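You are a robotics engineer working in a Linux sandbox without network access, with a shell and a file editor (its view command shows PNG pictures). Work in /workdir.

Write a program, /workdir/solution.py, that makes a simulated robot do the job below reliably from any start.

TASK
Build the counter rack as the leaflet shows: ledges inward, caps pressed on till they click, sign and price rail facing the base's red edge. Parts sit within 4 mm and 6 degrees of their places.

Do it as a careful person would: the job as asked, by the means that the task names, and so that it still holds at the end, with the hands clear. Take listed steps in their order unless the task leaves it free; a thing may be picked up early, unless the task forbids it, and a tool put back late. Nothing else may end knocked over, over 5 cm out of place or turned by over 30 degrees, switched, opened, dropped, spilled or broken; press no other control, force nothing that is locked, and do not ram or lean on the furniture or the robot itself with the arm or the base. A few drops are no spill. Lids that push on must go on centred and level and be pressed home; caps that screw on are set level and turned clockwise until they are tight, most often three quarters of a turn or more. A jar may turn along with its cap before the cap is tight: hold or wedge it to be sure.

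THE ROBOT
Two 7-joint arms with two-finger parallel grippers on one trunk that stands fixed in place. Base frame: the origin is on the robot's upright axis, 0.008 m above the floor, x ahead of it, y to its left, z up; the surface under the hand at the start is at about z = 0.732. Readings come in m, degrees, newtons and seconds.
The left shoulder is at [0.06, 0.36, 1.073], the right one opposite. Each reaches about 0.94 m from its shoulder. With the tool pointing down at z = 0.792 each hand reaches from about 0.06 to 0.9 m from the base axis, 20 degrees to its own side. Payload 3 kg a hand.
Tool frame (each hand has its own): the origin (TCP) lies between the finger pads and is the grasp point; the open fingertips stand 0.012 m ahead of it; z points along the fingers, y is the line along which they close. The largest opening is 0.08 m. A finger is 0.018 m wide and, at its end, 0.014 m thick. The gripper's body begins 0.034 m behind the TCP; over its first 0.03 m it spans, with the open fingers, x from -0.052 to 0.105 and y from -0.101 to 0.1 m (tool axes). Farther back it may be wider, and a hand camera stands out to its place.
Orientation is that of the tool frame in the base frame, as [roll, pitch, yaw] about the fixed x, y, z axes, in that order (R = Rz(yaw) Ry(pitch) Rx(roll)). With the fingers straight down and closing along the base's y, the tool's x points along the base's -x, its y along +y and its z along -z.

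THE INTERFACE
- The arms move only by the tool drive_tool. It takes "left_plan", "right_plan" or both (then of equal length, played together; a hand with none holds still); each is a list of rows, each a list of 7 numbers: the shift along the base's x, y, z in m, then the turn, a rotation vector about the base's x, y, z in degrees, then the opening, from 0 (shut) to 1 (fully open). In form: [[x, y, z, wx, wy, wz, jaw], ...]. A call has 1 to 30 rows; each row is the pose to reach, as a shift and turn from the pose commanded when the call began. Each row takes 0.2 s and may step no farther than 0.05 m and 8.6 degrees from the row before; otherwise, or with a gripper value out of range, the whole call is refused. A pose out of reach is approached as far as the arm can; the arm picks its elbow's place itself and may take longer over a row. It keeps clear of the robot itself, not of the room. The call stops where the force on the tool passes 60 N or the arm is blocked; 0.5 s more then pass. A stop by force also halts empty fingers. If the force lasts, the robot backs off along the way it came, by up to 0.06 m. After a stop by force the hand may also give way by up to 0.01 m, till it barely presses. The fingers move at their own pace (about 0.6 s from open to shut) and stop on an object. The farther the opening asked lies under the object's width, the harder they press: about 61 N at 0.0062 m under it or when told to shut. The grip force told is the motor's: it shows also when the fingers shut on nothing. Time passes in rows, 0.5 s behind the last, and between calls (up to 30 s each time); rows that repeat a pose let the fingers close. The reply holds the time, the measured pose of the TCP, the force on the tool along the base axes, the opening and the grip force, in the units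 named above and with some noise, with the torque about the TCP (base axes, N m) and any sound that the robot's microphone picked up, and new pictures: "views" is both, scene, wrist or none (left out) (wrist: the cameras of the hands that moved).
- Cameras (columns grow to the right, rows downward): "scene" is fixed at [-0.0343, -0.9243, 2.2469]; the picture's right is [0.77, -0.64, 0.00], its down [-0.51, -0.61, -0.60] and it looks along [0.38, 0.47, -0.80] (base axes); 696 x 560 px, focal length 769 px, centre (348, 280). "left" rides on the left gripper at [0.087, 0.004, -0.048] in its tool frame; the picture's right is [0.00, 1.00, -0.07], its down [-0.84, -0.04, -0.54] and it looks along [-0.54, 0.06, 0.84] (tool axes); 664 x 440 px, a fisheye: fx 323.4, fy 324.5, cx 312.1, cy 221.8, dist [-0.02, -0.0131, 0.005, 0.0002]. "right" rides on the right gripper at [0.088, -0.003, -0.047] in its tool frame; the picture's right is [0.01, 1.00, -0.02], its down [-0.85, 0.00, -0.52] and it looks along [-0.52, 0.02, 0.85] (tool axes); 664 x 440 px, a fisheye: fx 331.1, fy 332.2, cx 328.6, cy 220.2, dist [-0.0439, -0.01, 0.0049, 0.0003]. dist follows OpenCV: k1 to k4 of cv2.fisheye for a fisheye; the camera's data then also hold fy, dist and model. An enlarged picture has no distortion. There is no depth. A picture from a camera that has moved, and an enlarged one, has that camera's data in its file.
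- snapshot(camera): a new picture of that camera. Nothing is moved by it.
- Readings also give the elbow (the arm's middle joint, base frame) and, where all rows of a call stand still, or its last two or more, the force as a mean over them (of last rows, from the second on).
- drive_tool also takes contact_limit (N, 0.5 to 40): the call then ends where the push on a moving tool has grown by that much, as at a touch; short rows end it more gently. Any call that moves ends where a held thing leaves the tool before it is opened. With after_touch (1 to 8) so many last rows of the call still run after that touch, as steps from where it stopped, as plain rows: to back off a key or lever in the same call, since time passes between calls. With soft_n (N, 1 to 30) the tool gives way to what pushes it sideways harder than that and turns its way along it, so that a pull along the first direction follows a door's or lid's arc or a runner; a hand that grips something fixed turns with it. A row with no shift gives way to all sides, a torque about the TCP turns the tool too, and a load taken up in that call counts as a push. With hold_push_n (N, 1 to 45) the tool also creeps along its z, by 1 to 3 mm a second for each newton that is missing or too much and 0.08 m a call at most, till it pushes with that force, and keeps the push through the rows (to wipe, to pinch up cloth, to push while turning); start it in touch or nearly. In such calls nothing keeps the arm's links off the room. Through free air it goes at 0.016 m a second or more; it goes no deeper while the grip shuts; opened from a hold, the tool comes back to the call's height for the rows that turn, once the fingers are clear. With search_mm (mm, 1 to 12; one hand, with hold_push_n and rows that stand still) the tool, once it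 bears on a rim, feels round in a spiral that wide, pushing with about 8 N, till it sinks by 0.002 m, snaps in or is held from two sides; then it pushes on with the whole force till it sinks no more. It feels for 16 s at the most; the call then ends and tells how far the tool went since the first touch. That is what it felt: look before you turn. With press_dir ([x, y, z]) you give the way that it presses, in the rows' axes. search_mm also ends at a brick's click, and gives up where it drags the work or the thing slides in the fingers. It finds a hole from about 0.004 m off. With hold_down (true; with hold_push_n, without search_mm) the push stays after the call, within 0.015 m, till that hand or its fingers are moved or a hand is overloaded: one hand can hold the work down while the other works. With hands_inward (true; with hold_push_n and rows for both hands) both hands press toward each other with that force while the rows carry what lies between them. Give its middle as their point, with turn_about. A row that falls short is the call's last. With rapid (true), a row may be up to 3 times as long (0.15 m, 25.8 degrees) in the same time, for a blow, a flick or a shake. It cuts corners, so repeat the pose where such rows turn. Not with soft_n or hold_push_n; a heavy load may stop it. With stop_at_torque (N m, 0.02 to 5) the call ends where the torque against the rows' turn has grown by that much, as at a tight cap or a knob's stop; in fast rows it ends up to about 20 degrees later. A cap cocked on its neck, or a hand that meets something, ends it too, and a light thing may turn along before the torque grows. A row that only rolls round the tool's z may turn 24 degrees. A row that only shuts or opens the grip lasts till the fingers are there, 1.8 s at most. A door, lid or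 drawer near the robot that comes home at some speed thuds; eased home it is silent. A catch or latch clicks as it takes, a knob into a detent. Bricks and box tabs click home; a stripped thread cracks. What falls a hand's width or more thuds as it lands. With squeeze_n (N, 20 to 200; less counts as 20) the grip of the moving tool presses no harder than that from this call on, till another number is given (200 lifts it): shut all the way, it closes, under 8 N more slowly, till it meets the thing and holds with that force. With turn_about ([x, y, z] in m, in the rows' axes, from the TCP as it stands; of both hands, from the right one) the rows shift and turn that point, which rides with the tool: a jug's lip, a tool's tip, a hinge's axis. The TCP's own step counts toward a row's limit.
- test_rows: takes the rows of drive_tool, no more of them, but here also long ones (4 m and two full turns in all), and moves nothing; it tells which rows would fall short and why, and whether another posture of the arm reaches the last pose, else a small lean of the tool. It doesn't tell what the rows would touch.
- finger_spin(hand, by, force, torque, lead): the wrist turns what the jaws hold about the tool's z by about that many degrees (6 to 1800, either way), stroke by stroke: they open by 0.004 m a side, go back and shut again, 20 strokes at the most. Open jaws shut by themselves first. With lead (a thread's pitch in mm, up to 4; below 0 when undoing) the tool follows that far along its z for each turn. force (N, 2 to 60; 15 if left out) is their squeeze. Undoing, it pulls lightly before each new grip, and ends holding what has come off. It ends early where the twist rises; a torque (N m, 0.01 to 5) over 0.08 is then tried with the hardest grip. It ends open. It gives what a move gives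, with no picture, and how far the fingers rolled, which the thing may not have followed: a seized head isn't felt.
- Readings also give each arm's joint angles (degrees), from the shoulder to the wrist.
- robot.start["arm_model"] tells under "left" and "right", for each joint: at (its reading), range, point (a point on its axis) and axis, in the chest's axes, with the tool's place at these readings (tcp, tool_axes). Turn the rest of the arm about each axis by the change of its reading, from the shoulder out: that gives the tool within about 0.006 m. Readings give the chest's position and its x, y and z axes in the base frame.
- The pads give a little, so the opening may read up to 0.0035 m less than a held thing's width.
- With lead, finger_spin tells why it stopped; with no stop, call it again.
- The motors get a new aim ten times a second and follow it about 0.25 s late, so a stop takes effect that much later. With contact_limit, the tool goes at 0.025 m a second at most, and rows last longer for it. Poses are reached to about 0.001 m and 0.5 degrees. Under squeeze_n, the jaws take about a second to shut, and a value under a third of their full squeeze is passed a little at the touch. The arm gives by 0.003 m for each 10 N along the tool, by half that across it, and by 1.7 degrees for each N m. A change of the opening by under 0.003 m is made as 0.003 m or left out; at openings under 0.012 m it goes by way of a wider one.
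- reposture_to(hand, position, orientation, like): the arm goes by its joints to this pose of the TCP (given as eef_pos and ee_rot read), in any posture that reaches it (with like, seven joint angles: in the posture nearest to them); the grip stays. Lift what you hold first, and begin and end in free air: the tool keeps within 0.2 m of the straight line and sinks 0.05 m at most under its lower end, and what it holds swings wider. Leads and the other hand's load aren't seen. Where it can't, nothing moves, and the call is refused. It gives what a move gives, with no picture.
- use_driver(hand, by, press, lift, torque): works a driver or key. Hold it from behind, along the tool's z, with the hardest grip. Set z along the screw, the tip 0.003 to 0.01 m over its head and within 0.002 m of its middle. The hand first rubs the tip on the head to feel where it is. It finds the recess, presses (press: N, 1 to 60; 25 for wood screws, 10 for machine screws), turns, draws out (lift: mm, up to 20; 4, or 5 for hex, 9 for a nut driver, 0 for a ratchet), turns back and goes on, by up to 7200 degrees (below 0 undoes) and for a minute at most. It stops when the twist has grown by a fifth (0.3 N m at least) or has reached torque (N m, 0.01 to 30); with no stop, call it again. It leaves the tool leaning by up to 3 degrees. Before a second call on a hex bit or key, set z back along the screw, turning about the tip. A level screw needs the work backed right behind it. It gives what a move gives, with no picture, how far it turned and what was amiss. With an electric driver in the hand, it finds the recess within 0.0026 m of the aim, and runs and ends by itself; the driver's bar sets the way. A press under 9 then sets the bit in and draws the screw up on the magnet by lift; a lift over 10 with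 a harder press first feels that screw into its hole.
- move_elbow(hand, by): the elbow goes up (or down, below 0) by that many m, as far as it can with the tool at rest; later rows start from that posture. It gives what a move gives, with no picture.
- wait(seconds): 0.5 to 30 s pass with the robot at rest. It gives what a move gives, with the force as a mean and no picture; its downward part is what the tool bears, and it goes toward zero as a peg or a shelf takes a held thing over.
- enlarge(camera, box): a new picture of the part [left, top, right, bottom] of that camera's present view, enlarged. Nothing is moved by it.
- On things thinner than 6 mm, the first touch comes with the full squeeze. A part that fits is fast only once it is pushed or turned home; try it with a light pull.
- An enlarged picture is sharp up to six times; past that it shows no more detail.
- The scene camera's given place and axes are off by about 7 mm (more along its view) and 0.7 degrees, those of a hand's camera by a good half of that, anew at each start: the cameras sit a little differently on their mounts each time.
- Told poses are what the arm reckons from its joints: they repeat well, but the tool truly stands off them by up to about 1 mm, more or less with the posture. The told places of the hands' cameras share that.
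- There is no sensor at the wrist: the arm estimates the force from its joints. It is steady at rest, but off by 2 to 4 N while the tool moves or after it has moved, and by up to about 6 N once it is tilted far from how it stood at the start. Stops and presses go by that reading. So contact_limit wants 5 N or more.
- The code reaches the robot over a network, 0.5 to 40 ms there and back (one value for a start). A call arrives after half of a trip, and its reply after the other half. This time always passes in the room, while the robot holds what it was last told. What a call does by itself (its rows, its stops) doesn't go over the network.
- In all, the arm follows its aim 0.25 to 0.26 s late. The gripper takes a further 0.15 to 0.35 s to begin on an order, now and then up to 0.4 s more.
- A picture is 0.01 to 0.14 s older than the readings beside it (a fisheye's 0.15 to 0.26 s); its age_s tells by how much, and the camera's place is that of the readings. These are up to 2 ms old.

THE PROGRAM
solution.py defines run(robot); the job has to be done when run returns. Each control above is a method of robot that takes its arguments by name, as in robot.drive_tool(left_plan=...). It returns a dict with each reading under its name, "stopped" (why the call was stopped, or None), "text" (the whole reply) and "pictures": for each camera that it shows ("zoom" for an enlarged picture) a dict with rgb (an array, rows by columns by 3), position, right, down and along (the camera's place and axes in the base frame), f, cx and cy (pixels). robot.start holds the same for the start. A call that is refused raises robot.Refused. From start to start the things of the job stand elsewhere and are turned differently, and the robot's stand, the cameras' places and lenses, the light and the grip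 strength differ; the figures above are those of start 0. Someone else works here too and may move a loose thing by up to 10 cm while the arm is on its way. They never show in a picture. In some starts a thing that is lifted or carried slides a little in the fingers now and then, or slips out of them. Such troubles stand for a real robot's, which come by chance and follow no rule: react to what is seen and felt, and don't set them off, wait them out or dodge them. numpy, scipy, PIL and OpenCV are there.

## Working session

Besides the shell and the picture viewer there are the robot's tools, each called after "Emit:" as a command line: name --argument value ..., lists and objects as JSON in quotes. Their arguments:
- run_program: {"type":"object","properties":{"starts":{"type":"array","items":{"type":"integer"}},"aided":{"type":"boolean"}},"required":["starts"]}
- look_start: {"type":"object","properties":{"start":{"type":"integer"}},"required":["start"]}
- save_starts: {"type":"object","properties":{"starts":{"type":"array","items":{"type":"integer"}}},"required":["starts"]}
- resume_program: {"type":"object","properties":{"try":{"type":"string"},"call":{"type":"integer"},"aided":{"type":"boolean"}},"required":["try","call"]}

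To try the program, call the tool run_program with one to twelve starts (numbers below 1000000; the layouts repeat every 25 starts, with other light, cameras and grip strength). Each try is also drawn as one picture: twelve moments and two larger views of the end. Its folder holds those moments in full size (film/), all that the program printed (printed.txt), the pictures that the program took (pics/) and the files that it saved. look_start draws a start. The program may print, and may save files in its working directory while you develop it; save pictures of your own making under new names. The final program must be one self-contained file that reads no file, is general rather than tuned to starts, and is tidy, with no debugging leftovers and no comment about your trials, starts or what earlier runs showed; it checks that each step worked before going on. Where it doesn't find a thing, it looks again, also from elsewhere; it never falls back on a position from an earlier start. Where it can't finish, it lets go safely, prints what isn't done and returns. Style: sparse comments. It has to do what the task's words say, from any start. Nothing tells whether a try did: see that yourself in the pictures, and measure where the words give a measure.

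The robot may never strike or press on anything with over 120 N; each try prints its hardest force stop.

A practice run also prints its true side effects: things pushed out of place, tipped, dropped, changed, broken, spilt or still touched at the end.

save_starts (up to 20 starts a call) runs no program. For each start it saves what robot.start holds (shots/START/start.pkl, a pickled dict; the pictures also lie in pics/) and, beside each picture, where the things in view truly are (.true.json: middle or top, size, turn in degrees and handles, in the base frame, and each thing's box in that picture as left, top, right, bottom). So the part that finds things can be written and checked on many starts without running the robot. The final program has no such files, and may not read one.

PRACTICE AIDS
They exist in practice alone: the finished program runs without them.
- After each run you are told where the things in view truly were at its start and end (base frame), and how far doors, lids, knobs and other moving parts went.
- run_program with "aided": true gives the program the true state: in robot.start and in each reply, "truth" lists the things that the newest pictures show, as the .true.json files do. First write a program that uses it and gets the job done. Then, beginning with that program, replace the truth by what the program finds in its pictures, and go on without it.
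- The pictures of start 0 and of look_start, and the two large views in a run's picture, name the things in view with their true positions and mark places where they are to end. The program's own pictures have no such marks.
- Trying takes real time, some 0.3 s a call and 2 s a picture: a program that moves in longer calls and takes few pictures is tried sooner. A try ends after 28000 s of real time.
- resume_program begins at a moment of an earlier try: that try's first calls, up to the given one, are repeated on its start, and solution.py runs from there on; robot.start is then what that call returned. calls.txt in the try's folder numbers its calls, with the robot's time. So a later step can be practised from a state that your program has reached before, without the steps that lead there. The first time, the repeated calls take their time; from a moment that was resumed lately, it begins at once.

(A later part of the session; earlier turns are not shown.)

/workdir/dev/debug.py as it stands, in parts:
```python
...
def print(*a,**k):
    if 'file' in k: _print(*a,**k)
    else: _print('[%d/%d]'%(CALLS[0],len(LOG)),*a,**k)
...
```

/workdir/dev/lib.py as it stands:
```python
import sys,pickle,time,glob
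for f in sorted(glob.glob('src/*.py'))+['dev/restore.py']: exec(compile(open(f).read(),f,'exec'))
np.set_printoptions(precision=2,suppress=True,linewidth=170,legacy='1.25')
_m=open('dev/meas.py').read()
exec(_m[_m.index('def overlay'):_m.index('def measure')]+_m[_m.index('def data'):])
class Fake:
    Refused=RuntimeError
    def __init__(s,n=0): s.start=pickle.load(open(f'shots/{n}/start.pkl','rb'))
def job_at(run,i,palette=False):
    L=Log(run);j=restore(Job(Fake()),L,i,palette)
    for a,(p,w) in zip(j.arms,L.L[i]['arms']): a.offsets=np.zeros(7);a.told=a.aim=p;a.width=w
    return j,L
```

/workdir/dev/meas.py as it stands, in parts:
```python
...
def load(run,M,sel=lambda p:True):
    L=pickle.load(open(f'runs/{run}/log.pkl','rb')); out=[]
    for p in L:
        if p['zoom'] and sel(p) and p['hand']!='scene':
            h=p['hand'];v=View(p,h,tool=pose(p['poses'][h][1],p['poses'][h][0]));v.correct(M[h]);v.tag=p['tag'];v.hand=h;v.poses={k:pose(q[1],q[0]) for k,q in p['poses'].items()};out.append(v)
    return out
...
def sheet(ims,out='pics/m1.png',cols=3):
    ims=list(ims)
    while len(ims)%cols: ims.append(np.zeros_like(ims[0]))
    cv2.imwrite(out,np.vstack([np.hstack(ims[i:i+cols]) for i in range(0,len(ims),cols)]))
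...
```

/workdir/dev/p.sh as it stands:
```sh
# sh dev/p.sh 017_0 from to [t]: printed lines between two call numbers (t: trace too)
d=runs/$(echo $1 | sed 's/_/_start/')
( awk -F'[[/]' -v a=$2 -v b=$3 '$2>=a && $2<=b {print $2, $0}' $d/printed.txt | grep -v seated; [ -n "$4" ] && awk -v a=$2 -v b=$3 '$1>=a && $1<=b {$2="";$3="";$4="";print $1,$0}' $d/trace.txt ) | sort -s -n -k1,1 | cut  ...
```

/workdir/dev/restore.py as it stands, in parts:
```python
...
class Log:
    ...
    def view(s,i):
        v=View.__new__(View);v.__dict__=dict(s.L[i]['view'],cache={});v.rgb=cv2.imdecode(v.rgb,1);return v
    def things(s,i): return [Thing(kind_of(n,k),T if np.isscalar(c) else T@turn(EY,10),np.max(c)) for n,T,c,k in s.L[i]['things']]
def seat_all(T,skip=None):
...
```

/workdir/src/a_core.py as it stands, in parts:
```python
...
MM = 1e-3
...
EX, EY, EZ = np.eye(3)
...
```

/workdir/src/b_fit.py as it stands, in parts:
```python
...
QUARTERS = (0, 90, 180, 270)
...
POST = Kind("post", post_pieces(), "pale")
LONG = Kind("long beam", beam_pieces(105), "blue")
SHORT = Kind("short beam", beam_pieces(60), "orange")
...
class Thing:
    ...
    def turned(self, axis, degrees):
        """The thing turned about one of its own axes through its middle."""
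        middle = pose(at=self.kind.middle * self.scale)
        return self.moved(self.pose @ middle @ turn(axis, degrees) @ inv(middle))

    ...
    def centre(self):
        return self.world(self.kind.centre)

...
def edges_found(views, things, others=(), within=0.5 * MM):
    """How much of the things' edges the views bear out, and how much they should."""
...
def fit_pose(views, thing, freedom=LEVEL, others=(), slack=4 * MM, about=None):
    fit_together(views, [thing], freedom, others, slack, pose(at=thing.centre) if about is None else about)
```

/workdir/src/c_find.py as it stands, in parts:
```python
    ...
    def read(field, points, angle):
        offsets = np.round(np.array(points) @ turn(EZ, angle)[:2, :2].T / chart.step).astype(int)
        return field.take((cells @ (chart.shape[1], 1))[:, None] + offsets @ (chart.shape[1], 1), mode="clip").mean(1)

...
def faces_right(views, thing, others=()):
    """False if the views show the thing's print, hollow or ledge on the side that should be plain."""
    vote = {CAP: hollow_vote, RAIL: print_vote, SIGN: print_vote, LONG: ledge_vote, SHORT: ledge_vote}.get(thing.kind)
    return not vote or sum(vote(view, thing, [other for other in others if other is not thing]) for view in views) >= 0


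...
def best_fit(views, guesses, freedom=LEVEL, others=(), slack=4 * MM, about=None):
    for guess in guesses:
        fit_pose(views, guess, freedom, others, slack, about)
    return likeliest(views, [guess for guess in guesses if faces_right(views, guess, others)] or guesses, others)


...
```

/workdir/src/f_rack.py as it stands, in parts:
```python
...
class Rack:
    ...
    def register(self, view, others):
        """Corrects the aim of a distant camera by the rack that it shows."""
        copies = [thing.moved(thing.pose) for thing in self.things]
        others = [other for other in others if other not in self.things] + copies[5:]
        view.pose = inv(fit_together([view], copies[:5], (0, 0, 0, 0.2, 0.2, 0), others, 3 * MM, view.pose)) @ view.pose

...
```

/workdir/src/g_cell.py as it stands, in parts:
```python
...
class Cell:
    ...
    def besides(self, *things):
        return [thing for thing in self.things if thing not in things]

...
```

```bash
cd /workdir; sh dev/p.sh 056_338 170 445 | cut -c1-150; grep seated runs/056_start338/printed.txt | head -24 | cut -c1-130
```

```text
[179/35]    rack 0.9 [ 0.43 -0.24] 0.12
[179/35]    costs [[0.3, 0.3, 0.7, 0.3], [0.3, 0.3, 1.0, 0.3], [0.5, 0.4, 1.0, 0.4], [0.6, 0.6, 1.6, 0.6]]
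[179/35] take post right [ 0.78 -0.45  0.84] 0 [  0.    0.  158.6] [ 0.  0. -1.]
[183/36]    confirm post 0.98 [-0.22 -0.42] 90.1
[183/36] Setback: a post stands otherwise than it seemed
[191/38]    rack 0.87 [-0.36 -0.1 ] 0.02
[191/38]    costs [[0.3, 0.3, 0.7, 0.3], [0.3, 0.3, 0.7, 0.7], [0.5, 0.4, 1.0, 0.4], [0.6, 0.6, 1.6, 0.6]]
[191/38] take post right [ 0.78 -0.45  0.84] 0 [  1.81  -0.   158.36] [-0.26  0.   -0.97]
[195/39]    confirm post 0.98 [ 0.15 -0.61] 0.22
[198/39]    width 15.8 16.7
[199/39] mount post 3 right
[208/41]    track 0.87 0.85 [-0.03 -0.25] 0.04 0.02
[208/41]    grip 0.52 [0.52 0.52] [-0.27  0.01  0.64] [-0.19 -0.37  0.07]
[213/41]    leg 0 [-0.68  0.31  0.56] [-0.06  0.1  -0.07] [0.7 1.3 1.1]
[216/43]    track 0.91 0.83 [-0.29  0.16] 0.05 0.05
[216/43]    grip 0.56 [0.55 0.55] [0.36 0.01 0.75] [-0.26 -0.31  0.07]
[221/43]    leg 1 [-0.33  0.28  0.23] [ 0.16 -0.08  0.15] [0.  2.  0.4]
[226/45]    costs [[0.3, 0.3, 0.3], [0.5, 0.4, 0.4], [0.6, 0.6, 0.6]]
[226/45] take post right [ 0.78 -0.48  0.84] 0 [  0.    0.  158.6] [ 0.  0. -1.]
[232/46]    confirm post 0.99 [0.34 0.29] 0.34
[236/46]    width 16.0 16.7
[237/46] mount post 1 right
[244/48]    track 0.78 0.73 [0.6  0.26] 0.07 0.05
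[244/48]    slid 0.71 0.89 [0.22 0.14]
[244/48]    grip 0.89 [0.73 0.69] [-0.33  0.16  3.97] [ 0.02 -0.17 -0.07]
[246/48]    leg 0 [ 0.55 -0.09  0.24] [-0.04 -0.15  0.05] [-0.6 -0.7  0.6]
[249/50]    track 0.77 0.72 [0.17 0.11] 0.01 0.06
[249/50]    grip 0.88 [0.96 0.81] [0.   0.08 0.02] [-0.   -0.01 -0.05]
[251/50]    leg 1 [-0.11 -0.3   0.51] [0.06 0.14 0.09] [-0.3  0.1  0.4]
[256/52]    costs [[0.4, 0.4], [0.6, 0.6]]
[256/52] take post right [ 0.84 -0.45  0.84] 0 [  0.     0.61 158.57] [-0.   -0.09 -1.  ]
[260/53]    confirm post 0.95 [-0.2   0.02] 0.02
[263/53]    width 15.8 16.7
[264/53] mount post 4 right
[269/53]   HEARD ['heard: thud']
[269/53] Setback: a post slipped out of the fingers
[288/57]    hunt post 0.87 -0.07 [0.68 0.07 0.84] 0 low 11.2
[297/60]    hunt post 0.96 -0.05 [0.68 0.07 0.84] 0 low 10.9
[297/60]    confirm long beam 0.92 [0.04 0.28] 0.06
[297/60]    confirm long beam 0.85 [0.18 1.64] 0.64
[297/60]    confirm short beam 0.93 [-0.31  0.39] 0.05
[297/60]    jogged 0.77 0.89 [-0.5   5.23]
[297/60]    confirm short beam 0.89 [-0.5   5.23] 0.1
[297/60]    confirm short beam 0.93 [-0.41  0.19] 0.25
[297/60]    confirm short beam 0.82 [-0.08  0.83] 1.61
[297/60]    confirm board 0.83 [-0.07  0.37] 0.16
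[297/60]    confirm board 0.9 [-0.26  0.42] 0.03
[297/60]    confirm cap 0.96 [-0.01  0.13] 0.06
[297/60]    confirm cap 0.96 [0.19 0.89] 0.38
[297/60]    confirm price rail 0.85 [-0.68  0.26] 0.09
[297/60]    confirm sign 0.87 [-0.26  0.29] 0.29
[321/64]    rack 0.81 [-0.24 -0.34] 0.04
[321/64]    costs [[0.3, 0.3]]
[321/64] take post right [0.68 0.07 0.84] 0 [  0.    0.  158.6] [ 0.  0. -1.]
[325/65]    confirm post 0.98 [-0.14 -0.2 ] 0.19
[328/65]    width 15.8 16.7
[329/65] mount post 2 right
[338/67]    track 0.79 0.75 [-0.34  0.29] 0.13 0.04
[338/67]    grip 0.86 [0.94 0.79] [-0.17  0.01  0.74] [ 0.07 -0.12  0.09]
[340/67]    leg 0 [ 0.32  0.48 -0.12] [ 0.2  -0.03  0.25] [1.2 0.7 0.2]
[343/69]    track 0.78 0.72 [-0.1   0.05] 0.01 0.06
[343/69]    grip 0.84 [0.93 0.79] [-0.3  -0.39 -0.07] [0.06 0.06 0.15]
[348/69]    leg 1 [ 0.22 -0.12  0.34] [-0.26  0.01 -0.01] [-0.5 -0.1  0.7]
[353/71]    costs [[0.6]]
[353/71] take post right [ 0.84 -0.51  0.84] 0 [ -0.61   0.   158.57] [ 0.09 -0.   -1.  ]
[357/72]    confirm post 0.94 [ 0.51 -0.39] 0.05
[361/72]    width 16.0 16.7
[362/72] mount post 4 right
[370/74]    track 0.71 0.72 [ 0.4  -0.23] 0.07 0.04
[370/74]    grip 0.88 [0.9  0.84] [-0.73  0.18  0.34] [ 0.19 -0.05 -0.07]
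[375/74]    leg 0 [0.55 0.38 0.19] [-0.07 -0.18 -0.18] [-0.4 -1.   0.4]
[378/76]    track 0.69 0.71 [-0.07 -0.08] 0.06 0.03
[378/76]    grip 0.89 [0.88 0.89] [ 0.17 -0.23 -0.12] [ 0.03 -0.02 -0.01]
[382/76]    leg 1 [-0.18  0.34  0.12] [ 0.06  0.03 -0.11] [-0.3  0.   0.6]
[387/78]    costs [[3.6, 6.0], [2.0, 2.1], [2.4, 2.5], [2.0, 3.1]]
[387/78] take short beam right [ 0.81 -0.29  0.76] 0 [-29.81   0.    27.22] [-0.26  0.   -0.97]
[392/79]    jogged 0.45 0.92 [ 0.52 -5.07]
[392/79]    confirm short beam 0.92 [ 0.52 -5.07] 0.15
[395/79]    width 3.4 4.7
[396/79] mount lower left beam right
[402/81]    track 0.80 0.76 [0.63 0.26] 0.03 0.07
[402/81]    grip 0.92 [0.95 0.86] [ 0.24 -0.36  0.24] [ 0.18  0.1  -0.15]
[406/81]    leg 0 [-0.4  -0.26  0.2 ] [ 0.19 -0.03 -0.1 ] [-0.4  0.6  2.3]
[409/83]    track 0.81 0.69 [-0.55 -0.27] 0.02 0.05
[409/83]    grip 0.85 [0.89 0.77] [-0.71  0.26  0.53] [ 0.18 -0.04  0.  ]
[411/83]    leg 1 [-0.13 -0.02  0.21] [-0.08 -0.07  0.07] [ 0.5  1.1 -0.2]
[414/85]    track 0.86 0.72 [0.28 0.08] 0.02 0.06
[416/85]    leg 2 [ 0.08 -0.58  0.01] [ 0.02 -0.07  0.07] [1.3 0.8 0.9]
[421/87] Setback: the lower left beam may not sit right
[439/91]    rack 0.81 [-0.24 -0.16] 0.04
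[439/91] Setback: the lower left beam does not sit right
[226/45]    seated post 3 0.59 [ 0.53 -0.34 -0.2 ] [ 0.02 -0.11 -0.18] True tilt 0.1
[256/52]    seated post 1 0.91 [-0.4  -0.66 -0.73] [-0.01  0.08 -0.07] True tilt 0.1
[321/64]    seated post 3 0.69 [ 0.21 -0.47 -0.68] [-0.19 -0.13 -0.62] True tilt 0.2
[321/64]    seated post 1 0.88 [ 0.08 -0.32 -0.27] [-0.07 -0.16  0.35] True tilt 0.2
[353/71]    seated post 2 0.87 [-0.52 -0.45 -0.89] [-0.04  0.01 -0.09] True tilt 0.0
[387/78]    seated post 4 0.9 [-0.17  0.02 -0.66] [ 0.05 -0.07  0.14] True tilt 0.1
[421/87]    seated lower left beam 0.48 [ 0.42 -2.7  -0.82] [-2.16 -0.24  2.52] True tilt 2.2
[439/91]    seated lower left beam 0.36 [0.15 0.5  1.45] [-0.04 -0.41  2.56] True tilt 0.4
[496/102]    seated post 4 0.85 [-0.26 -0.4  -0.38] [-0.04 -0.01  0.03] True tilt 0.0
[496/102]    seated post 3 0.67 [ 0.25 -0.41 -0.74] [-0.1  -0.22  0.32] True tilt 0.2
[496/102]    seated post 2 0.87 [-0.34 -0.06 -0.38] [-0.04  0.04  0.07] True tilt 0.1
[496/102]    seated post 1 0.86 [ 0.09 -0.49 -0.49] [-0.1  -0.21  0.3 ] True tilt 0.2
[562/115]    seated lower left beam 0.54 [ 2.72 -2.35 -2.09] [-0.95 -0.47  3.18] True tilt 1.1
[582/119]    seated lower left beam 0.47 [ 2.18  1.66 -1.39] [-1.57 -0.36 -2.59] True tilt 1.6
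[638/130]    seated post 4 0.87 [-0.19 -0.13 -0.11] [ 0.81 -0.06 -0.1 ] True tilt 0.8
[638/130]    seated post 3 0.66 [ 0.12 -0.33 -0.74] [-0.11 -0.16  0.37] True tilt 0.2
[638/130]    seated post 2 0.87 [-0.49  0.09 -0.25] [-0.03  0.05 -0.06] True tilt 0.1
[638/130]    seated post 1 0.86 [-0.1  -0.61 -0.22] [-0.13 -0.2   0.32] True tilt 0.2
[700/142]    seated post 4 0.87 [-0.43 -0.04 -0.2 ] [ 0.86  0.02 -0.02] True tilt 0.9
[700/142]    seated post 3 0.67 [ 0.06 -0.35 -0.84] [-0.09 -0.15  0.22] True tilt 0.2
[700/142]    seated post 2 0.88 [-0.45  0.04 -0.39] [-0.03  0.06 -0.11] True tilt 0.1
[700/142]    seated post 1 0.87 [-0.17 -0.54 -0.35] [-0.09 -0.14  0.28] True tilt 0.2
[721/147]    seated post 4 0.87 [-0.46  0.23 -0.28] [ 1.01  0.14 -0.17] True tilt 1.0
[721/147]    seated post 3 0.6 [-0.06 -0.55 -0.21] [-0.25 -0.01 -0.01] True tilt 0.3
```

```bash
cd /workdir && cat src/f_rack*; grep -n "^POST\b" -A12 src/b_fit.py | head -40; grep -n "def faces_right" -B32 -A22 src/*.py | cut -d- -f3- | cut -c1-140
```

```text
# ---------------------------------------------------------------- the rack

SIDES = ("right", "rear", "left", "front")


class Seat:
    """A part's place in the rack. The way in is given as (outward, upward) in mm, and ends where it is let go."""

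    def __init__(self, name, kind, place, steps):
        self.name, self.kind, self.place, self.steps = name, kind, place, steps
        self.thing, self.tilt = None, 0.0

    def way(self, symmetry):
        return [self.place() @ shift(0, -out * MM, up * MM) @ symmetry for out, up in self.steps]

    def nearest(self, thing):
        return min((self.place() @ symmetry for symmetry in self.kind.symmetries), key=lambda T: apart(T, thing.pose)[1])

    def holds(self, thing):
        place = thing.moved(self.nearest(thing))
        return np.linalg.norm(thing.centre - place.centre) < 3.5 * MM and apart(thing.pose, place.pose)[1] < 6


class Rack:
    """The leaflet's steps, each a list of seats that are filled from one kind of part."""

    def __init__(self, base):
        self.base, fill = base, functools.partial
        way = [(0, 60), (0, 36), (0, 0)]
        self.posts = [Seat(f"post {k + 1}", POST, fill(base.frame, 70 * i, 115 * j, 12, 90 * k), way)
                      for k, (i, j) in enumerate(CORNERS)]
        self.steps = [self.posts]
        # Between the short sides' posts the hand gets only just deep enough to start a beam in its pockets.
        shy = np.interp(base.scale, (0.97, 1.02), (8, 11))
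        for tier, height in zip(("lower", "upper"), TIERS):
            beams = []
            for k, side in enumerate(SIDES):
                kind, out, drop = (LONG, 16, 0) if k % 2 else (SHORT, 35, shy)
                way = [(out, 150), (out, 23), (0, 23), (0, drop)] if tier == "lower" else [(0, 65), (0, 42), (0, 0)]
                beams.append(Seat(f"{tier} {side} beam", kind, fill(self.beam_place, k, height), way))
            way = [(0, up) for up in ((150, 130, 108, 18, 0) if tier == "lower" else (60, 39, 0))]
            self.steps += [beams[0::2], beams[1::2], [Seat(f"{tier} board", BOARD, fill(self.board_place, height), way)]]
        way = [(0, 45), (0, 19), (0, 0)]
        self.carriers, (self.top_board,) = self.steps[-2:]
        self.steps += [[Seat(f"cap {k + 1}", CAP, fill(self.place_on, post, 166), [(0, 45), (0, 14), (0, 0)])
                        for k, post in enumerate(self.posts)],
                       [Seat("sign", SIGN, fill(self.place_on, beams[1], 11.6, 180), way)],
                       [Seat("price rail", RAIL, fill(self.place_on, beams[3], 11.6), way)]]
        self.seats = sum(self.steps, [])
        self.sign = self.seats[-2]

    @staticmethod
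    def place_on(seat, height, yaw=0):
        return seat.thing.frame(z=height, yaw=yaw)

    def beam_place(self, k, height):
        a, b = (self.place_on(self.posts[n % 4], height + 20)[:3, 3] for n in (k, k + 1))
        return upright(*(a + b)[:2] / 2, self.base.frame(z=12 + height)[2, 3], np.degrees(np.arctan2(*(b - a)[1::-1])))

    def board_place(self, height):
        rear, front = (self.beam_place(k, height + 3) for k in (1, 3))
        return upright(*(rear + front)[:3, 3] / 2, yaw_of(rear) + wrap(yaw_of(front) - yaw_of(rear), 180) / 2)

    @property
    def things(self):
        return [self.base, *(seat.thing for seat in self.seats if seat.thing)]

    @property
    def corners(self):
        return np.concatenate([thing.corners for thing in self.things])

    def open_seats(self):
        """The empty seats of the first step that is not complete."""
        return next(filter(None, ([seat for seat in step if not seat.thing] for step in self.steps)), [])

    def bears_nothing(self, seat):
        """Whether no later step rests on the seat's part."""
        step = next(k for k, step in enumerate(self.steps) if seat in step)
        return seat.kind in (CAP, SIGN) or not any(later.thing for later in sum(self.steps[step + 1:], []))

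    def track(self, views, others, slack=3 * MM):
        """Fits the rack as one body; returns how well the views bear it out."""
        frame = self.things[:5]
        motion = fit_together(views, frame, np.array([1, 1, 0, 0, 0, 0.5]) * slack / MM, others, slack, self.base.pose)
        for thing in self.things[5:]:
            thing.pose = motion @ thing.pose
        return support(views, frame, others)

    def register(self, view, others):
        """Corrects the aim of a distant camera by the rack that it shows."""
        copies = [thing.moved(thing.pose) for thing in self.things]
        others = [other for other in others if other not in self.things] + copies[5:]
        view.pose = inv(fit_together([view], copies[:5], (0, 0, 0, 0.2, 0.2, 0), others, 3 * MM, view.pose)) @ view.pose

    def take_up_play(self, views, others):
        """Fits how the posts lean in their sockets and the top beams in their pockets."""
        for seat in self.posts:
            if seat.thing:
                fit_pose(views, seat.thing, (0, 0, 0, 0.2, 0.2, 0.4), others, 2 * MM, seat.thing.frame(z=15))
        # The board on their ledges tips the beams inward as far as the pockets allow.
        for seat in self.carriers if self.top_board.thing else []:
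            seat.thing.pose = seat.place() @ shift(z=5 * MM) @ turn(EX, -3.5) @ shift(z=-5 * MM)
            fit_pose(views, seat.thing, (0.5, 0.5, 0, 0, 0, 0.1), others, 2 * MM)


def finished_rack(base):
    rack = Rack(base)
    for seat in rack.seats:
        seat.thing = Thing(seat.kind, seat.place(), base.scale)
    return rack
146:POST = Kind("post", post_pieces(), "pale")
147-LONG = Kind("long beam", beam_pieces(105), "blue")
148-SHORT = Kind("short beam", beam_pieces(60), "orange")
149-BOARD = Kind("board", [prism([(i * x, j * y) for i, j in CORNERS for x, y in ((108.5, 54.5), (99.5, 63.5))], (0, 5), 2),
150-                       box(6, 40, (1, 35), 1)], "brown", (0, 180))
151-CAP = Kind("cap", [np.concatenate([box(11.6, 11.6, (0, 14.3)), box(9.9, 9.9, (1, 16))])], "black", QUARTERS)
152-RAIL = Kind("price rail", [box(80, (-5.8, -0.8), (16, 26)), *channel_pieces(80), box(79, (-6.1, -5.5), (4, 24.1))],
153-            "green", print_at=14)
154-RAIL.middle = RAIL.centre
155-SIGN = Kind("sign", [box(85, 2, (16, 66)), *channel_pieces(70)], "yellow", print_at=41)
156-LEAFLET = Kind("leaflet", [box((-8, 0), 214, (0, 320))])
157-POST_STAND = Kind("post stand", [box(52, 52, (0, 12))])
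158-POST_CUP = Kind("post stand", [box(14, 14, (-1, 25))])
    front, faces = unit(thing.middle - view.eye) @ thing.pose[:3, 1], thing.kind.pieces[0][:, 1]
    y = faces.min() if front > 0 else faces.max()
    line = thing.world([(x, y, thing.kind.print_at * MM) for x in np.linspace(-0.06, 0.06, 80)])
    seen = in_sight(view, line, others)
    if seen.sum() <= 40 or abs(front) < 0.25:
        return 0.0
    shade = np.log(sample(view.rgb, view.project(line[seen]))[:, 1] + 12.0)
    return front * (2 * ramp(np.percentile(np.abs(shade[2:] - shade[:-2]), 70), 0.04, 0.11) - 1)


def hollow_vote(view, cap, others):
    inward = unit(cap.centre - view.eye) @ cap.pose[:3, 2]
    end = cap.world([np.array([x, y, 16 * (inward < 0)]) * MM for x, y in itertools.product(range(-7, 8), repeat=2)])
    if abs(inward) < 0.3 or not in_sight(view, end, others).all():
        return 0.0
    dark, light = np.percentile(sample(toned(view), view.project(end)).mean(1), (5, 95))
    return inward * (2 * ramp(light / dark, 1.08, 1.26) - 1)


def ledge_vote(view, beam, others):
    """Goes by colour, as the beam's shadow can have the outline of a ledge."""
    strip = [(x * beam.kind.high[0], y * MM, 3.4 * MM) for x in np.linspace(-0.7, 0.7, 30) for y in (6, 9, 12)]
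    vote = 0.0
    for sign, guess in ((1, beam), (-1, beam.turned(EZ, 180))):
        points = guess.world(strip)
        seen = in_sight(view, points, [*others, guess])
        if seen.sum() < 25:
            return 0.0
        vote += sign * sample(tint_map(view, beam.kind.tint), view.project(points[seen])).mean() / 255
    return vote * (abs(vote) > 0.25)


src/c_find.py:115:def faces_right(views, thing, others=()):
    """False if the views show the thing's print, hollow or ledge on the side that should be plain."""
    vote = {CAP: hollow_vote, RAIL: print_vote, SIGN: print_vote, LONG: ledge_vote, SHORT: ledge_vote}.get(thing.kind)
    return not vote or sum(vote(view, thing, [other for other in others if other is not thing]) for view in views) >= 0


def best_views(views, thing, others=(), count=5):
    """The views that show most of the thing."""
    points = thing.world(thing.kind.skin[::len(thing.kind.skin) // 40])
    others = [other for other in others if other is not thing]
    worth = [in_sight(v, points, others).mean() ** 2 * v.f[0] / np.linalg.norm(v.eye - thing.centre) for v in views]
    return [views[k] for k in np.argsort(worth)[::-1][:count] if worth[k] > 0]


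def overlap(a, b):
    if np.linalg.norm(a.centre - b.centre) > a.radius + b.radius:
        return False
    return (b.kind.gaps(b.local(a.world(a.kind.skin))) < 1.5 * MM).mean() > 0.25


def likeliest(views, guesses, others):
    """The support of the guess with most evidence for it, and that guess."""
    if not guesses:
```

```bash
cd /workdir && export OMP_NUM_THREADS=1 && sed -n '/^def likeliest/,/^def locate/p' src/c_find.py | head -50; sed -n '/^def support/,/^def [a-z_]*vote/p' src/b_fit.py src/c_find.py | head -60; sh dev/p.sh 056_338 60 90 | grep post; cat > dev/t.py <<'EOF'
exec(open('dev/lib.py').read())
j,L=job_at('056_338',35)
p=min((t for t in j.loose if t.kind is POST),key=lambda t:np.linalg.norm(t.centre[:2]-(.78,-.45)))
o=j.besides(p)
for vs in ([20,21],[35],[36],[38]):
    V=[L.view(i) for i in vs]
    print(vs,[np.array(evidence(V,[best_fit(V,[p.turned(EZ,y)],(2,2,0,0,0,2),o,3*MM)[1]],o)) if 'evidence' in globals() else round(best_fit(V,[p.turned(EZ,y)],(2,2,0,0,0,2),o,3*MM)[0],2) for y in QUARTERS])
sheet([cv2.resize(L.view(i).rgb[...,::-1],(450,450)) for i in (35,39,44)],cols=3)
EOF
python3 dev/t.py
```

```text
def likeliest(views, guesses, others):
    """The support of the guess with most evidence for it, and that guess."""
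    if not guesses:
        return 0.0, None
    total, count = np.transpose([edges_found(views, [guess], others) for guess in guesses])
    k = np.argmax(total - 0.55 * count)
    return total[k] / (count[k] + 0.5), guesses[k]


def best_fit(views, guesses, freedom=LEVEL, others=(), slack=4 * MM, about=None):
    for guess in guesses:
        fit_pose(views, guess, freedom, others, slack, about)
    return likeliest(views, [guess for guess in guesses if faces_right(views, guess, others)] or guesses, others)


def locate(chart, views, kind, scale, level, count=1, others=(), least=0.55):
def support(views, things, others=()):
    """How well the views bear out the things' edges (0 to 1)."""
    total, count = edges_found(views, things, others)
    return total / (count + 0.5)


LEVEL = (10, 10, 0, 0, 0, 10)


def fit_together(views, things, freedom, others, slack, about):
    """Fits things as one body and returns its motion; freedom is the likely mm and degrees on the axes of `about`."""
    spread = np.array(freedom) * ([MM] * 3 + [np.radians(1)] * 3)
    free = np.flatnonzero(spread)
    poses = [thing.pose for thing in things]

    def arrange(x):
        motion = about @ twist(x @ np.eye(6)[free]) @ inv(about)
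        for thing, T in zip(things, poses):
            thing.pose = motion @ T

    fit(views, things, arrange, spread[free], others, slack)
    return things[0].pose @ inv(poses[0])


def fit_pose(views, thing, freedom=LEVEL, others=(), slack=4 * MM, about=None):
    fit_together(views, [thing], freedom, others, slack, pose(at=thing.centre) if about is None else about)


# ---------------------------------------------------------------- finding things

def ramp(value, none, full):
    return np.clip((value - none) / (full - none), 0, 1)


def tint_map(view, tint):
    """How well each pixel has the tint, from 0 to 255."""
    if tint not in view.cache:
        colour = log_colour(cv2.GaussianBlur(view.rgb, (0, 0), 0.7))
        red, blue, _ = np.moveaxis(colour, -1, 0)
        redder, bluer, lighter = np.moveaxis(colour - wood_colour(colour[::6, ::6]), -1, 0)
        neutral = ramp(np.abs(red), 0.35, 0.2) * ramp(np.abs(blue), 0.45, 0.28)
        view.cache[tint] = np.uint8(255 * {
            "red": lambda: ramp(red, 0.45, 0.7) * ramp(redder, 0.25, 0.5),
            "orange": lambda: ramp(redder - 0.4 * bluer, 0.1, 0.27) * ramp(redder, -0.03, 0.1),
            "yellow": lambda: ramp(bluer, -0.12, -0.4) * ramp(redder, 0.4, 0.2),
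            "green": lambda: ramp(red, 0, -0.3) * ramp(blue, 0.1, -0.1),
            "blue": lambda: ramp(blue - red, 0.15, 0.45) * ramp(blue, 0.05, 0.2),
            "black": lambda: neutral * ramp(lighter, -0.15, -0.45),
            "pale": lambda: neutral * ramp(lighter, -0.4, -0.05),
            "brown": lambda: ramp(red - blue, 0.2, 0.35) * ramp(red - blue, 1.9, 1.6),
        }[tint]())
        if tint in ("green", "yellow"):
            view.cache[tint] = cv2.dilate(view.cache[tint], np.ones((int(view.f[0] / 200) * 2 + 1,) * 2))
    return view.cache[tint]


def tint_field(chart, views, z, tint):
    """The share of the views that show the tint at each place of a level."""
    laid = [chart.draw(view, z, tint_map(view, tint)) for view in views]
    return sum(image * valid / 255 for image, valid in laid) / np.maximum(sum(valid * 1.0 for _, valid in laid), 1)
[74/20]    located post 0.66 [ 0.78 -0.45] 0.75
[74/20]    located post 0.66 [ 0.84 -0.45] 0.74
[74/20]    located post 0.6 [ 0.84 -0.51] 0.74
[74/20]    located post 0.52 [ 0.78 -0.48] 0.86
[81/22]    confirm post 0.95 [-0.02  0.22] 0.0
[81/22]    confirm post 0.91 [0.06 0.34] 0.15
[81/22]    confirm post 0.92 [-0.11  0.22] 0.01
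[81/22]    confirm post 0.93 [-0.09  0.26] 0.11
[81/22]    confirm post 0.95 [0. 0.] 0.01
[81/22]    confirm post 0.9 [-0.  0.] 0.0
[81/22]    confirm post 0.92 [0. 0.] 0.0
[81/22]    confirm post 0.93 [ 0. -0.] 0.0
[20, 21] [0.91, 0.66, 0.5, 0.76]
[35] [0.98, 0.63, 0.63, 0.98]
[36] [0.0, 0.0, 0.0, 0.0]
[38] [0.98, 0.74, 0.74, 0.98]
```

View /workdir/pics/m1.png

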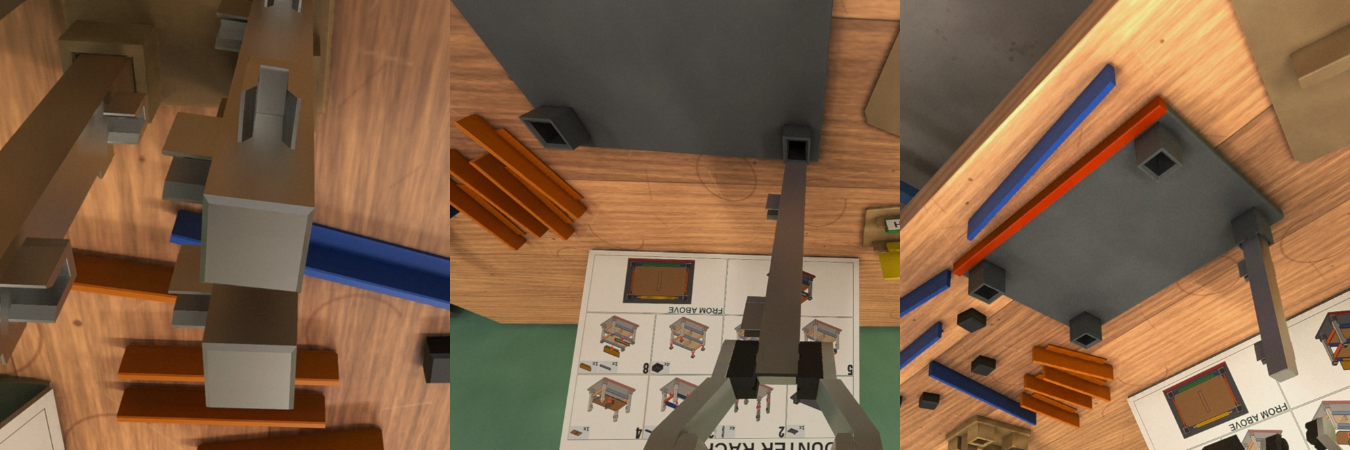

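```bash
cd /workdir && export OMP_NUM_THREADS=1 && cat dev/restore.py | head -50; sed -n '/^def edges_found/,/^def support/p' src/b_fit.py
```

```text
import pickle
ALLK=[BASE,POST,LONG,SHORT,BOARD,CAP,RAIL,SIGN,LEAFLET,POST_STAND,POST_CUP,SIGN_STAND]
def kind_of(n,k): return min([K for K in ALLK if K.name==n],key=lambda K:abs(len(K.skin)-k))
class Log:
    def __init__(s,run):
        if 'start' not in run: run=run.replace('_','_start')
        D=pickle.load(open(f'/workdir/runs/{run}/log.pkl','rb'));s.L=D['log'];s.truth=dict(D['truth']);s.start=D.get('start')
        for f in sorted(__import__('glob').glob(f'/workdir/runs/{run}/log?.pkl')): s.L+=pickle.load(open(f,'rb'))['log']
    def view(s,i):
        v=View.__new__(View);v.__dict__=dict(s.L[i]['view'],cache={});v.rgb=cv2.imdecode(v.rgb,1);return v
    def things(s,i): return [Thing(kind_of(n,k),T if np.isscalar(c) else T@turn(EY,10),np.max(c)) for n,T,c,k in s.L[i]['things']]
def seat_all(T,skip=None):
    R=Rack(next(t for t in T if t.kind is BASE))
    for seat in R.seats:
        try: P=seat.place()
        except AttributeError: break
        c=Thing(seat.kind,P,R.base.scale).centre
        seat.thing=next((t for t in T if t.kind is seat.kind and t is not skip and np.linalg.norm(t.centre-c)<.006),None)
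        seat.clicked=bool(seat.thing) and seat.kind is CAP
    return R
def restore(j,L,i,palette=True):
    from scipy.optimize import least_squares
    e=L.L[i];T=L.things(i);j.bench=Bench(*e['bench']);j.scale=T[0].scale
    for a in j.arms:
        a.crank,a.neck,a.sense=.088,.207,-a.side
        V=[x['view'] for x in L.L[22:] if x['view']['hand']==a.hand][:60]
        def res(x):
            D=[inv(v['pose'])@twist(x[6:]@v['screws'])@v['told']@twist(x[:6]) for v in V]
            return np.concatenate([np.append(d[:3,3],rotvec(d[:3,:3])) for d in D]+[x*1e-3])
        x=least_squares(res,np.zeros(13)).x;a.mount,a.offsets=twist(x[:6]),x[6:]
        if e['held'] is not None and e['view']['hand']==a.hand: a.held,a.grip,a.jaw=T[e['held']],e['grip'],0.0
    j.rack=seat_all(T,None if e['held'] is None else T[e['held']]);j.stock=T
    for n,P,Q in e['lost']:
        t=Thing(kind_of(n,0),P,j.scale);t.lost,t.taken_from=True,Q;T.append(t)
    for t in T:
        if t.kind in (SIGN,RAIL,POST): t.home=min([u.pose for u in L.things(23) if u.kind is t.kind],key=lambda P:apart(P,t.pose)[0])
    j.sited=len(j.rack.things)>1 or apart(j.rack.base.pose,L.things(21)[0].pose)[0]>.03
    if j.sited:
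        j.planned=finished_rack(j.rack.base.moved(j.rack.base.pose)).things[:-2];j.reserved=[j.planned[0].world(box(0.11,0.17,0.0))]
    j.palette=Palette([L.view(k) for k in range(20)],L.things(22),j.bench) if palette else True
    return j
def edges_found(views, things, others=(), within=0.5 * MM):
    """How much of the things' edges the views bear out, and how much they should."""
    total = count = 0
    for view, thing in itertools.product(views, things):
        m = Marks(view, thing, others)
        if m.step.any():
            size = np.maximum(within * view.f[0] / m.depth, 1.0)
            m.search(int(np.median(size) + 2))
            found = (np.minimum(m.worth / 0.25, 1) * np.exp(-0.5 * (m.offsets / size[:, None]) ** 4)).max(1)
            weight = m.step / np.bincount(m.edge)[m.edge] ** 0.6
            total, count = total + found @ weight, count + weight.sum()
    return total, count


def support(views, things, others=()):
```

```bash
cd /workdir && export OMP_NUM_THREADS=1 && cat > dev/quart.py <<'EOF'
# evidence for the four quarters of a post at each stage, from logs
exec(open('dev/lib.py').read())
R=[]
for run in sys.argv[2:]:
    L=Log(run);n=min(len(L.L),110)
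    def ev(V,p,o,fr,about=None):
        G=[p.turned(EZ,y) for y in QUARTERS]
        for g in G: fit_pose(V,g,fr,o,3*MM,about)
        return np.array([edges_found(V,[g],o) for g in G])
    T=L.things(24)
    for p in T:
        if p.kind is POST: R.append((run,22,'close',ev([L.view(20),L.view(21)],p,[t for t in T if t is not p],(2,2,0,0,0,2))))
    for i in range(24,n-3):
        e=L.L[i];T=L.things(i)
        if e['held'] is not None and T[e['held']].kind is POST and L.L[i-1]['held'] is None:
            k=e['held'];T0=L.things(i-1)
            R.append((run,i-1,'hover',ev([L.view(i-1)],T0[k],T0[:k]+T0[k+1:],(2,2,0,0,0,2))))
            for st,m in (('hand',i),('hand',i+2),('seat',i+4)):
                if (L.L[m]['held'] is None)!=(st=='seat'): break
                T=L.things(m)
                if len(T)!=len(T0): break
                V=[L.view(m),L.view(m+1)];seat_all(T,T[k] if st=='hand' else None).register(V[1],T)
                R.append((run,m,st,ev(V,T[k],T[:k]+T[k+1:],(2,2,2,.5,.5,.5))))
pickle.dump(R,open(sys.argv[1],'wb'))
EOF
A=$(ls runs | grep -E '^05[2456]_' | sed 's/start//'); python3 dev/quart.py /tmp/q1.pkl $(echo "$A" | awk 'NR%2') & python3 dev/quart.py /tmp/q2.pkl $(echo "$A" | awk 'NR%2==0'); wait
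cat > /tmp/q.py <<'EOF'
import pickle,numpy as np
np.set_printoptions(precision=2,suppress=True,linewidth=170)
R=pickle.load(open('/tmp/q1.pkl','rb'))+pickle.load(open('/tmp/q2.pkl','rb'))
for st in ('close','hover','hand','seat'):
    X=[r for r in R if r[2]==st];E=np.array([r[3] for r in X]);S=E[...,0]/(E[...,1]+.5);V=E[...,0]-.55*E[...,1]
    ds=S[:,0]-S[:,1:].max(1);rv=V[:,1:].max(1)/np.maximum(V[:,0],.1)
    print(st,len(X),'support lead',np.percentile(ds,(0,2,5,25,50)),'rival evidence share',np.percentile(rv,(50,75,95,98,100)),'rival support',np.percentile(S[:,1:].max(1),(50,95,100)))
    for k in np.argsort(-rv)[:5]: print('   ',X[k][:2],S[k],V[k])
EOF
python3 /tmp/q.py
```

```text
close 112 support lead [0.02 0.04 0.06 0.15 0.21] rival evidence share [0.43 0.52 0.62 0.68 0.76] rival support [0.7  0.85 0.88]
    ('056_337', 22) [0.93 0.79 0.56 0.66] [22.07 16.73  1.22  6.89]
    ('055_328', 22) [0.94 0.74 0.55 0.67] [23.53 16.12  0.33  7.67]
    ('054_322', 22) [0.86 0.63 0.5  0.84] [36.78  9.52 -3.88 24.96]
    ('055_322', 22) [0.87 0.63 0.51 0.84] [37.28  9.59 -3.08 24.8 ]
    ('052_1006', 22) [0.87 0.7  0.57 0.81] [36.4  16.39  1.78 23.  ]
hover 216 support lead [-0.26 -0.07 -0.05  0.04  0.16] rival evidence share [ 0.48  0.63  0.78  0.83 88.75] rival support [0.69 0.96 0.98]
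    ('056_338', 40) [0.54 0.8  0.55 0.4 ] [-0.37  8.88  0.22 -8.15]
    ('056_338', 38) [0.98 0.98 0.73 0.74] [14.62 14.62  7.02  7.05]
    ('056_333', 85) [0.75 0.86 0.47 0.52] [11.43 11.21 -2.36 -1.21]
    ('056_338', 66) [0.79 0.82 0.72 0.68] [11.05  9.32  4.48  4.62]
    ('055_322', 54) [0.93 0.97 0.59 0.64] [25.24 20.93  2.27  6.53]
hand 323 support lead [-0.34 -0.01  0.05  0.12  0.16] rival evidence share [  0.38   0.5    0.6    0.76 186.5 ] rival support [0.68 0.79 0.96]
    ('056_338', 39) [0.54 0.86 0.63 0.42] [ -1.05  18.65   5.5  -12.48]
    ('056_338', 41) [0.56 0.89 0.59 0.39] [  0.97  21.34   2.87 -15.89]
    ('056_338', 41) [0.56 0.89 0.59 0.39] [  0.97  21.34   2.87 -15.89]
    ('052_1290', 47) [0.75 0.75 0.64 0.68] [20.43 16.81  5.63 10.7 ]
    ('056_333', 86) [0.85 0.96 0.54 0.6 ] [16.84 13.45 -0.03  3.04]
seat 107 support lead [-0.33  0.03  0.06  0.15  0.18] rival evidence share [0.43 0.53 0.62 0.67 6.53] rival support [0.72 0.82 0.91]
    ('056_338', 43) [0.58 0.91 0.54 0.37] [  3.49  22.84  -0.26 -17.86]
    ('055_322', 73) [0.88 0.64 0.57 0.82] [31.77  7.79  1.45 24.03]
    ('052_1290', 51) [0.9  0.83 0.65 0.76] [34.92 23.48  6.68 17.63]
    ('052_1227', 67) [0.89 0.66 0.55 0.79] [31.58  9.33  0.02 20.87]
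    ('055_330', 57) [0.87 0.84 0.56 0.66] [32.76 20.88  0.9  12.01]
```

```bash
cd /workdir && export OMP_NUM_THREADS=1 && grep -n "def turned" -A5 src/b_fit.py; grep -n "middle" src/b_fit.py; cat > dev/flip.py <<'EOF'
# evidence for a beam's two ways round, in the hand and in its seat, from logs
exec(open('dev/lib.py').read())
R=[]
for run in sys.argv[2:]:
    L=Log(run);n=min(len(L.L),200)
    def ev(V,p,o,fr,about=None):
        G=[p.turned(EZ,y) for y in (0,180)]
        for g in G: fit_pose(V,g,fr,o,3*MM,about)
        return np.array([edges_found(V,[g],o) for g in G]),[faces_right(V,g,o) for g in G]
    i=24
    while i<n-3:
        e=L.L[i];T=L.things(i);k=e['held'] if e['held'] is not None else L.L[i-1]['held']
        pair=L.L[i+1]['view']['hand']!=e['view']['hand']
        if k is not None and k<len(T) and T[k].kind in(LONG,SHORT):
            st=('hand' if pair else 'single') if e['held'] is not None else 'seat'
            if pair or st=='single':
                V=[L.view(i+m) for m in range(1+pair)]
                if pair: seat_all(T,T[k] if st=='hand' else None).register(V[1],T)
                R.append((run,i,st,*ev(V,T[k],T[:k]+T[k+1:],(1.5,1,1.5,.5,.5,.5))))
                i+=pair
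        i+=1
pickle.dump(R,open(sys.argv[1],'wb'))
EOF
A=$(ls runs | grep -E '^05[256]_' | grep -v 338| sed 's/start//'); python3 dev/flip.py /tmp/q1.pkl $(echo "$A" | awk 'NR%2') & python3 dev/flip.py /tmp/q2.pkl $(echo "$A" | awk 'NR%2==0'); wait
sed -i "s/('close','hover','hand','seat')/('single','hand','seat')/; s/S\[k\],V\[k\])/S[k],V[k],X[k][4])/" /tmp/q.py; echo "    print('   votes against',[(x[:2],x[4]) for x in X if not x[4][0]][:12])" >> /tmp/q.py; python3 /tmp/q.py
```

```text
186:    def turned(self, axis, degrees):
187-        """The thing turned about one of its own axes through its middle."""
188-        middle = pose(at=self.kind.middle * self.scale)
189-        return self.moved(self.pose @ middle @ turn(axis, degrees) @ inv(middle))
190-
191-    def frame(self, x=0.0, y=0.0, z=0.0, yaw=0.0):
33:    middle, size = corners.mean(0), np.ptp(corners, axis=0)
34:    points = points[np.argsort(-(((points - middle) / size) ** 4).sum(1))]
35:    return points[np.unique(np.floor((points - middle) / spacing), axis=0, return_index=True)[1]]
44:        self.corners, self.middle = np.concatenate(self.pieces), self.pieces[0].mean(0)
68:        middles, (a, b) = self.corners[np.array(ends)].mean(1), np.swapaxes(sides, 0, 1) * 0.1 * MM
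69:        rooted = self.gaps(middles + a + b) < 0
70:        real = rooted | (np.minimum(self.gaps(middles + a - b), self.gaps(middles - a + b)) > 0)
79:        """The ways it can lie on a level top, its middle over the origin and its length along x."""
88:                poses.append(shift(*-apply(T, self.middle)[:2], -apply(T, self.corners)[:, 2].min()) @ T)
154:RAIL.middle = RAIL.centre
187:        """The thing turned about one of its own axes through its middle."""
188:        middle = pose(at=self.kind.middle * self.scale)
189:        return self.moved(self.pose @ middle @ turn(axis, degrees) @ inv(middle))
205:    def middle(self):
206:        return self.world(self.kind.middle)
single 61 support lead [-0.05 -0.04 -0.    0.11  0.15] rival evidence share [0.54 0.73 1.01 1.14 1.3 ] rival support [0.75 0.89 0.95]
    ('052_1227', 29) [0.85 0.88] [7.51 9.76] [np.True_, np.False_]
    ('056_334', 29) [0.85 0.81] [6.04 6.91] [True, True]
    ('055_331', 52) [0.83 0.88] [6.71 7.66] [True, True]
    ('055_329', 35) [0.95 0.9 ] [7.57 7.67] [True, True]
    ('052_1006', 45) [0.81 0.85] [5.55 5.57] [True, True]
   votes against []
hand 407 support lead [-0.04  0.01  0.05  0.11  0.14] rival evidence share [0.35 0.53 0.77 0.88 1.36] rival support [0.62 0.77 0.85]
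    ('055_328', 69) [0.65 0.68] [2.53 3.43] [True, True]
    ('055_326', 133) [0.59 0.6 ] [1.58 2.11] [True, True]
    ('056_337', 95) [0.69 0.7 ] [4.7  5.48] [np.True_, np.False_]
    ('052_1264', 86) [0.73 0.77] [4.52 5.03] [True, True]
    ('056_333', 173) [0.74 0.76] [8.05 8.15] [np.True_, np.False_]
   votes against []
seat 8 support lead [0.13 0.13 0.13 0.19 0.21] rival evidence share [0.49 0.56 0.77 0.79 0.81] rival support [0.74 0.84 0.85]
    ('055_328', 33) [0.97 0.84] [12.89 10.42] [np.True_, np.False_]
    ('052_1278', 33) [0.98 0.85] [13.79  9.62] [np.True_, np.False_]
    ('052_315', 27) [0.98 0.73] [12.18  6.23] [np.True_, np.False_]
    ('055_330', 33) [0.95 0.74] [15.03  7.64] [np.True_, np.False_]
    ('055_331', 53) [0.97 0.75] [15.76  7.57] [np.True_, np.False_]
   votes against []
```

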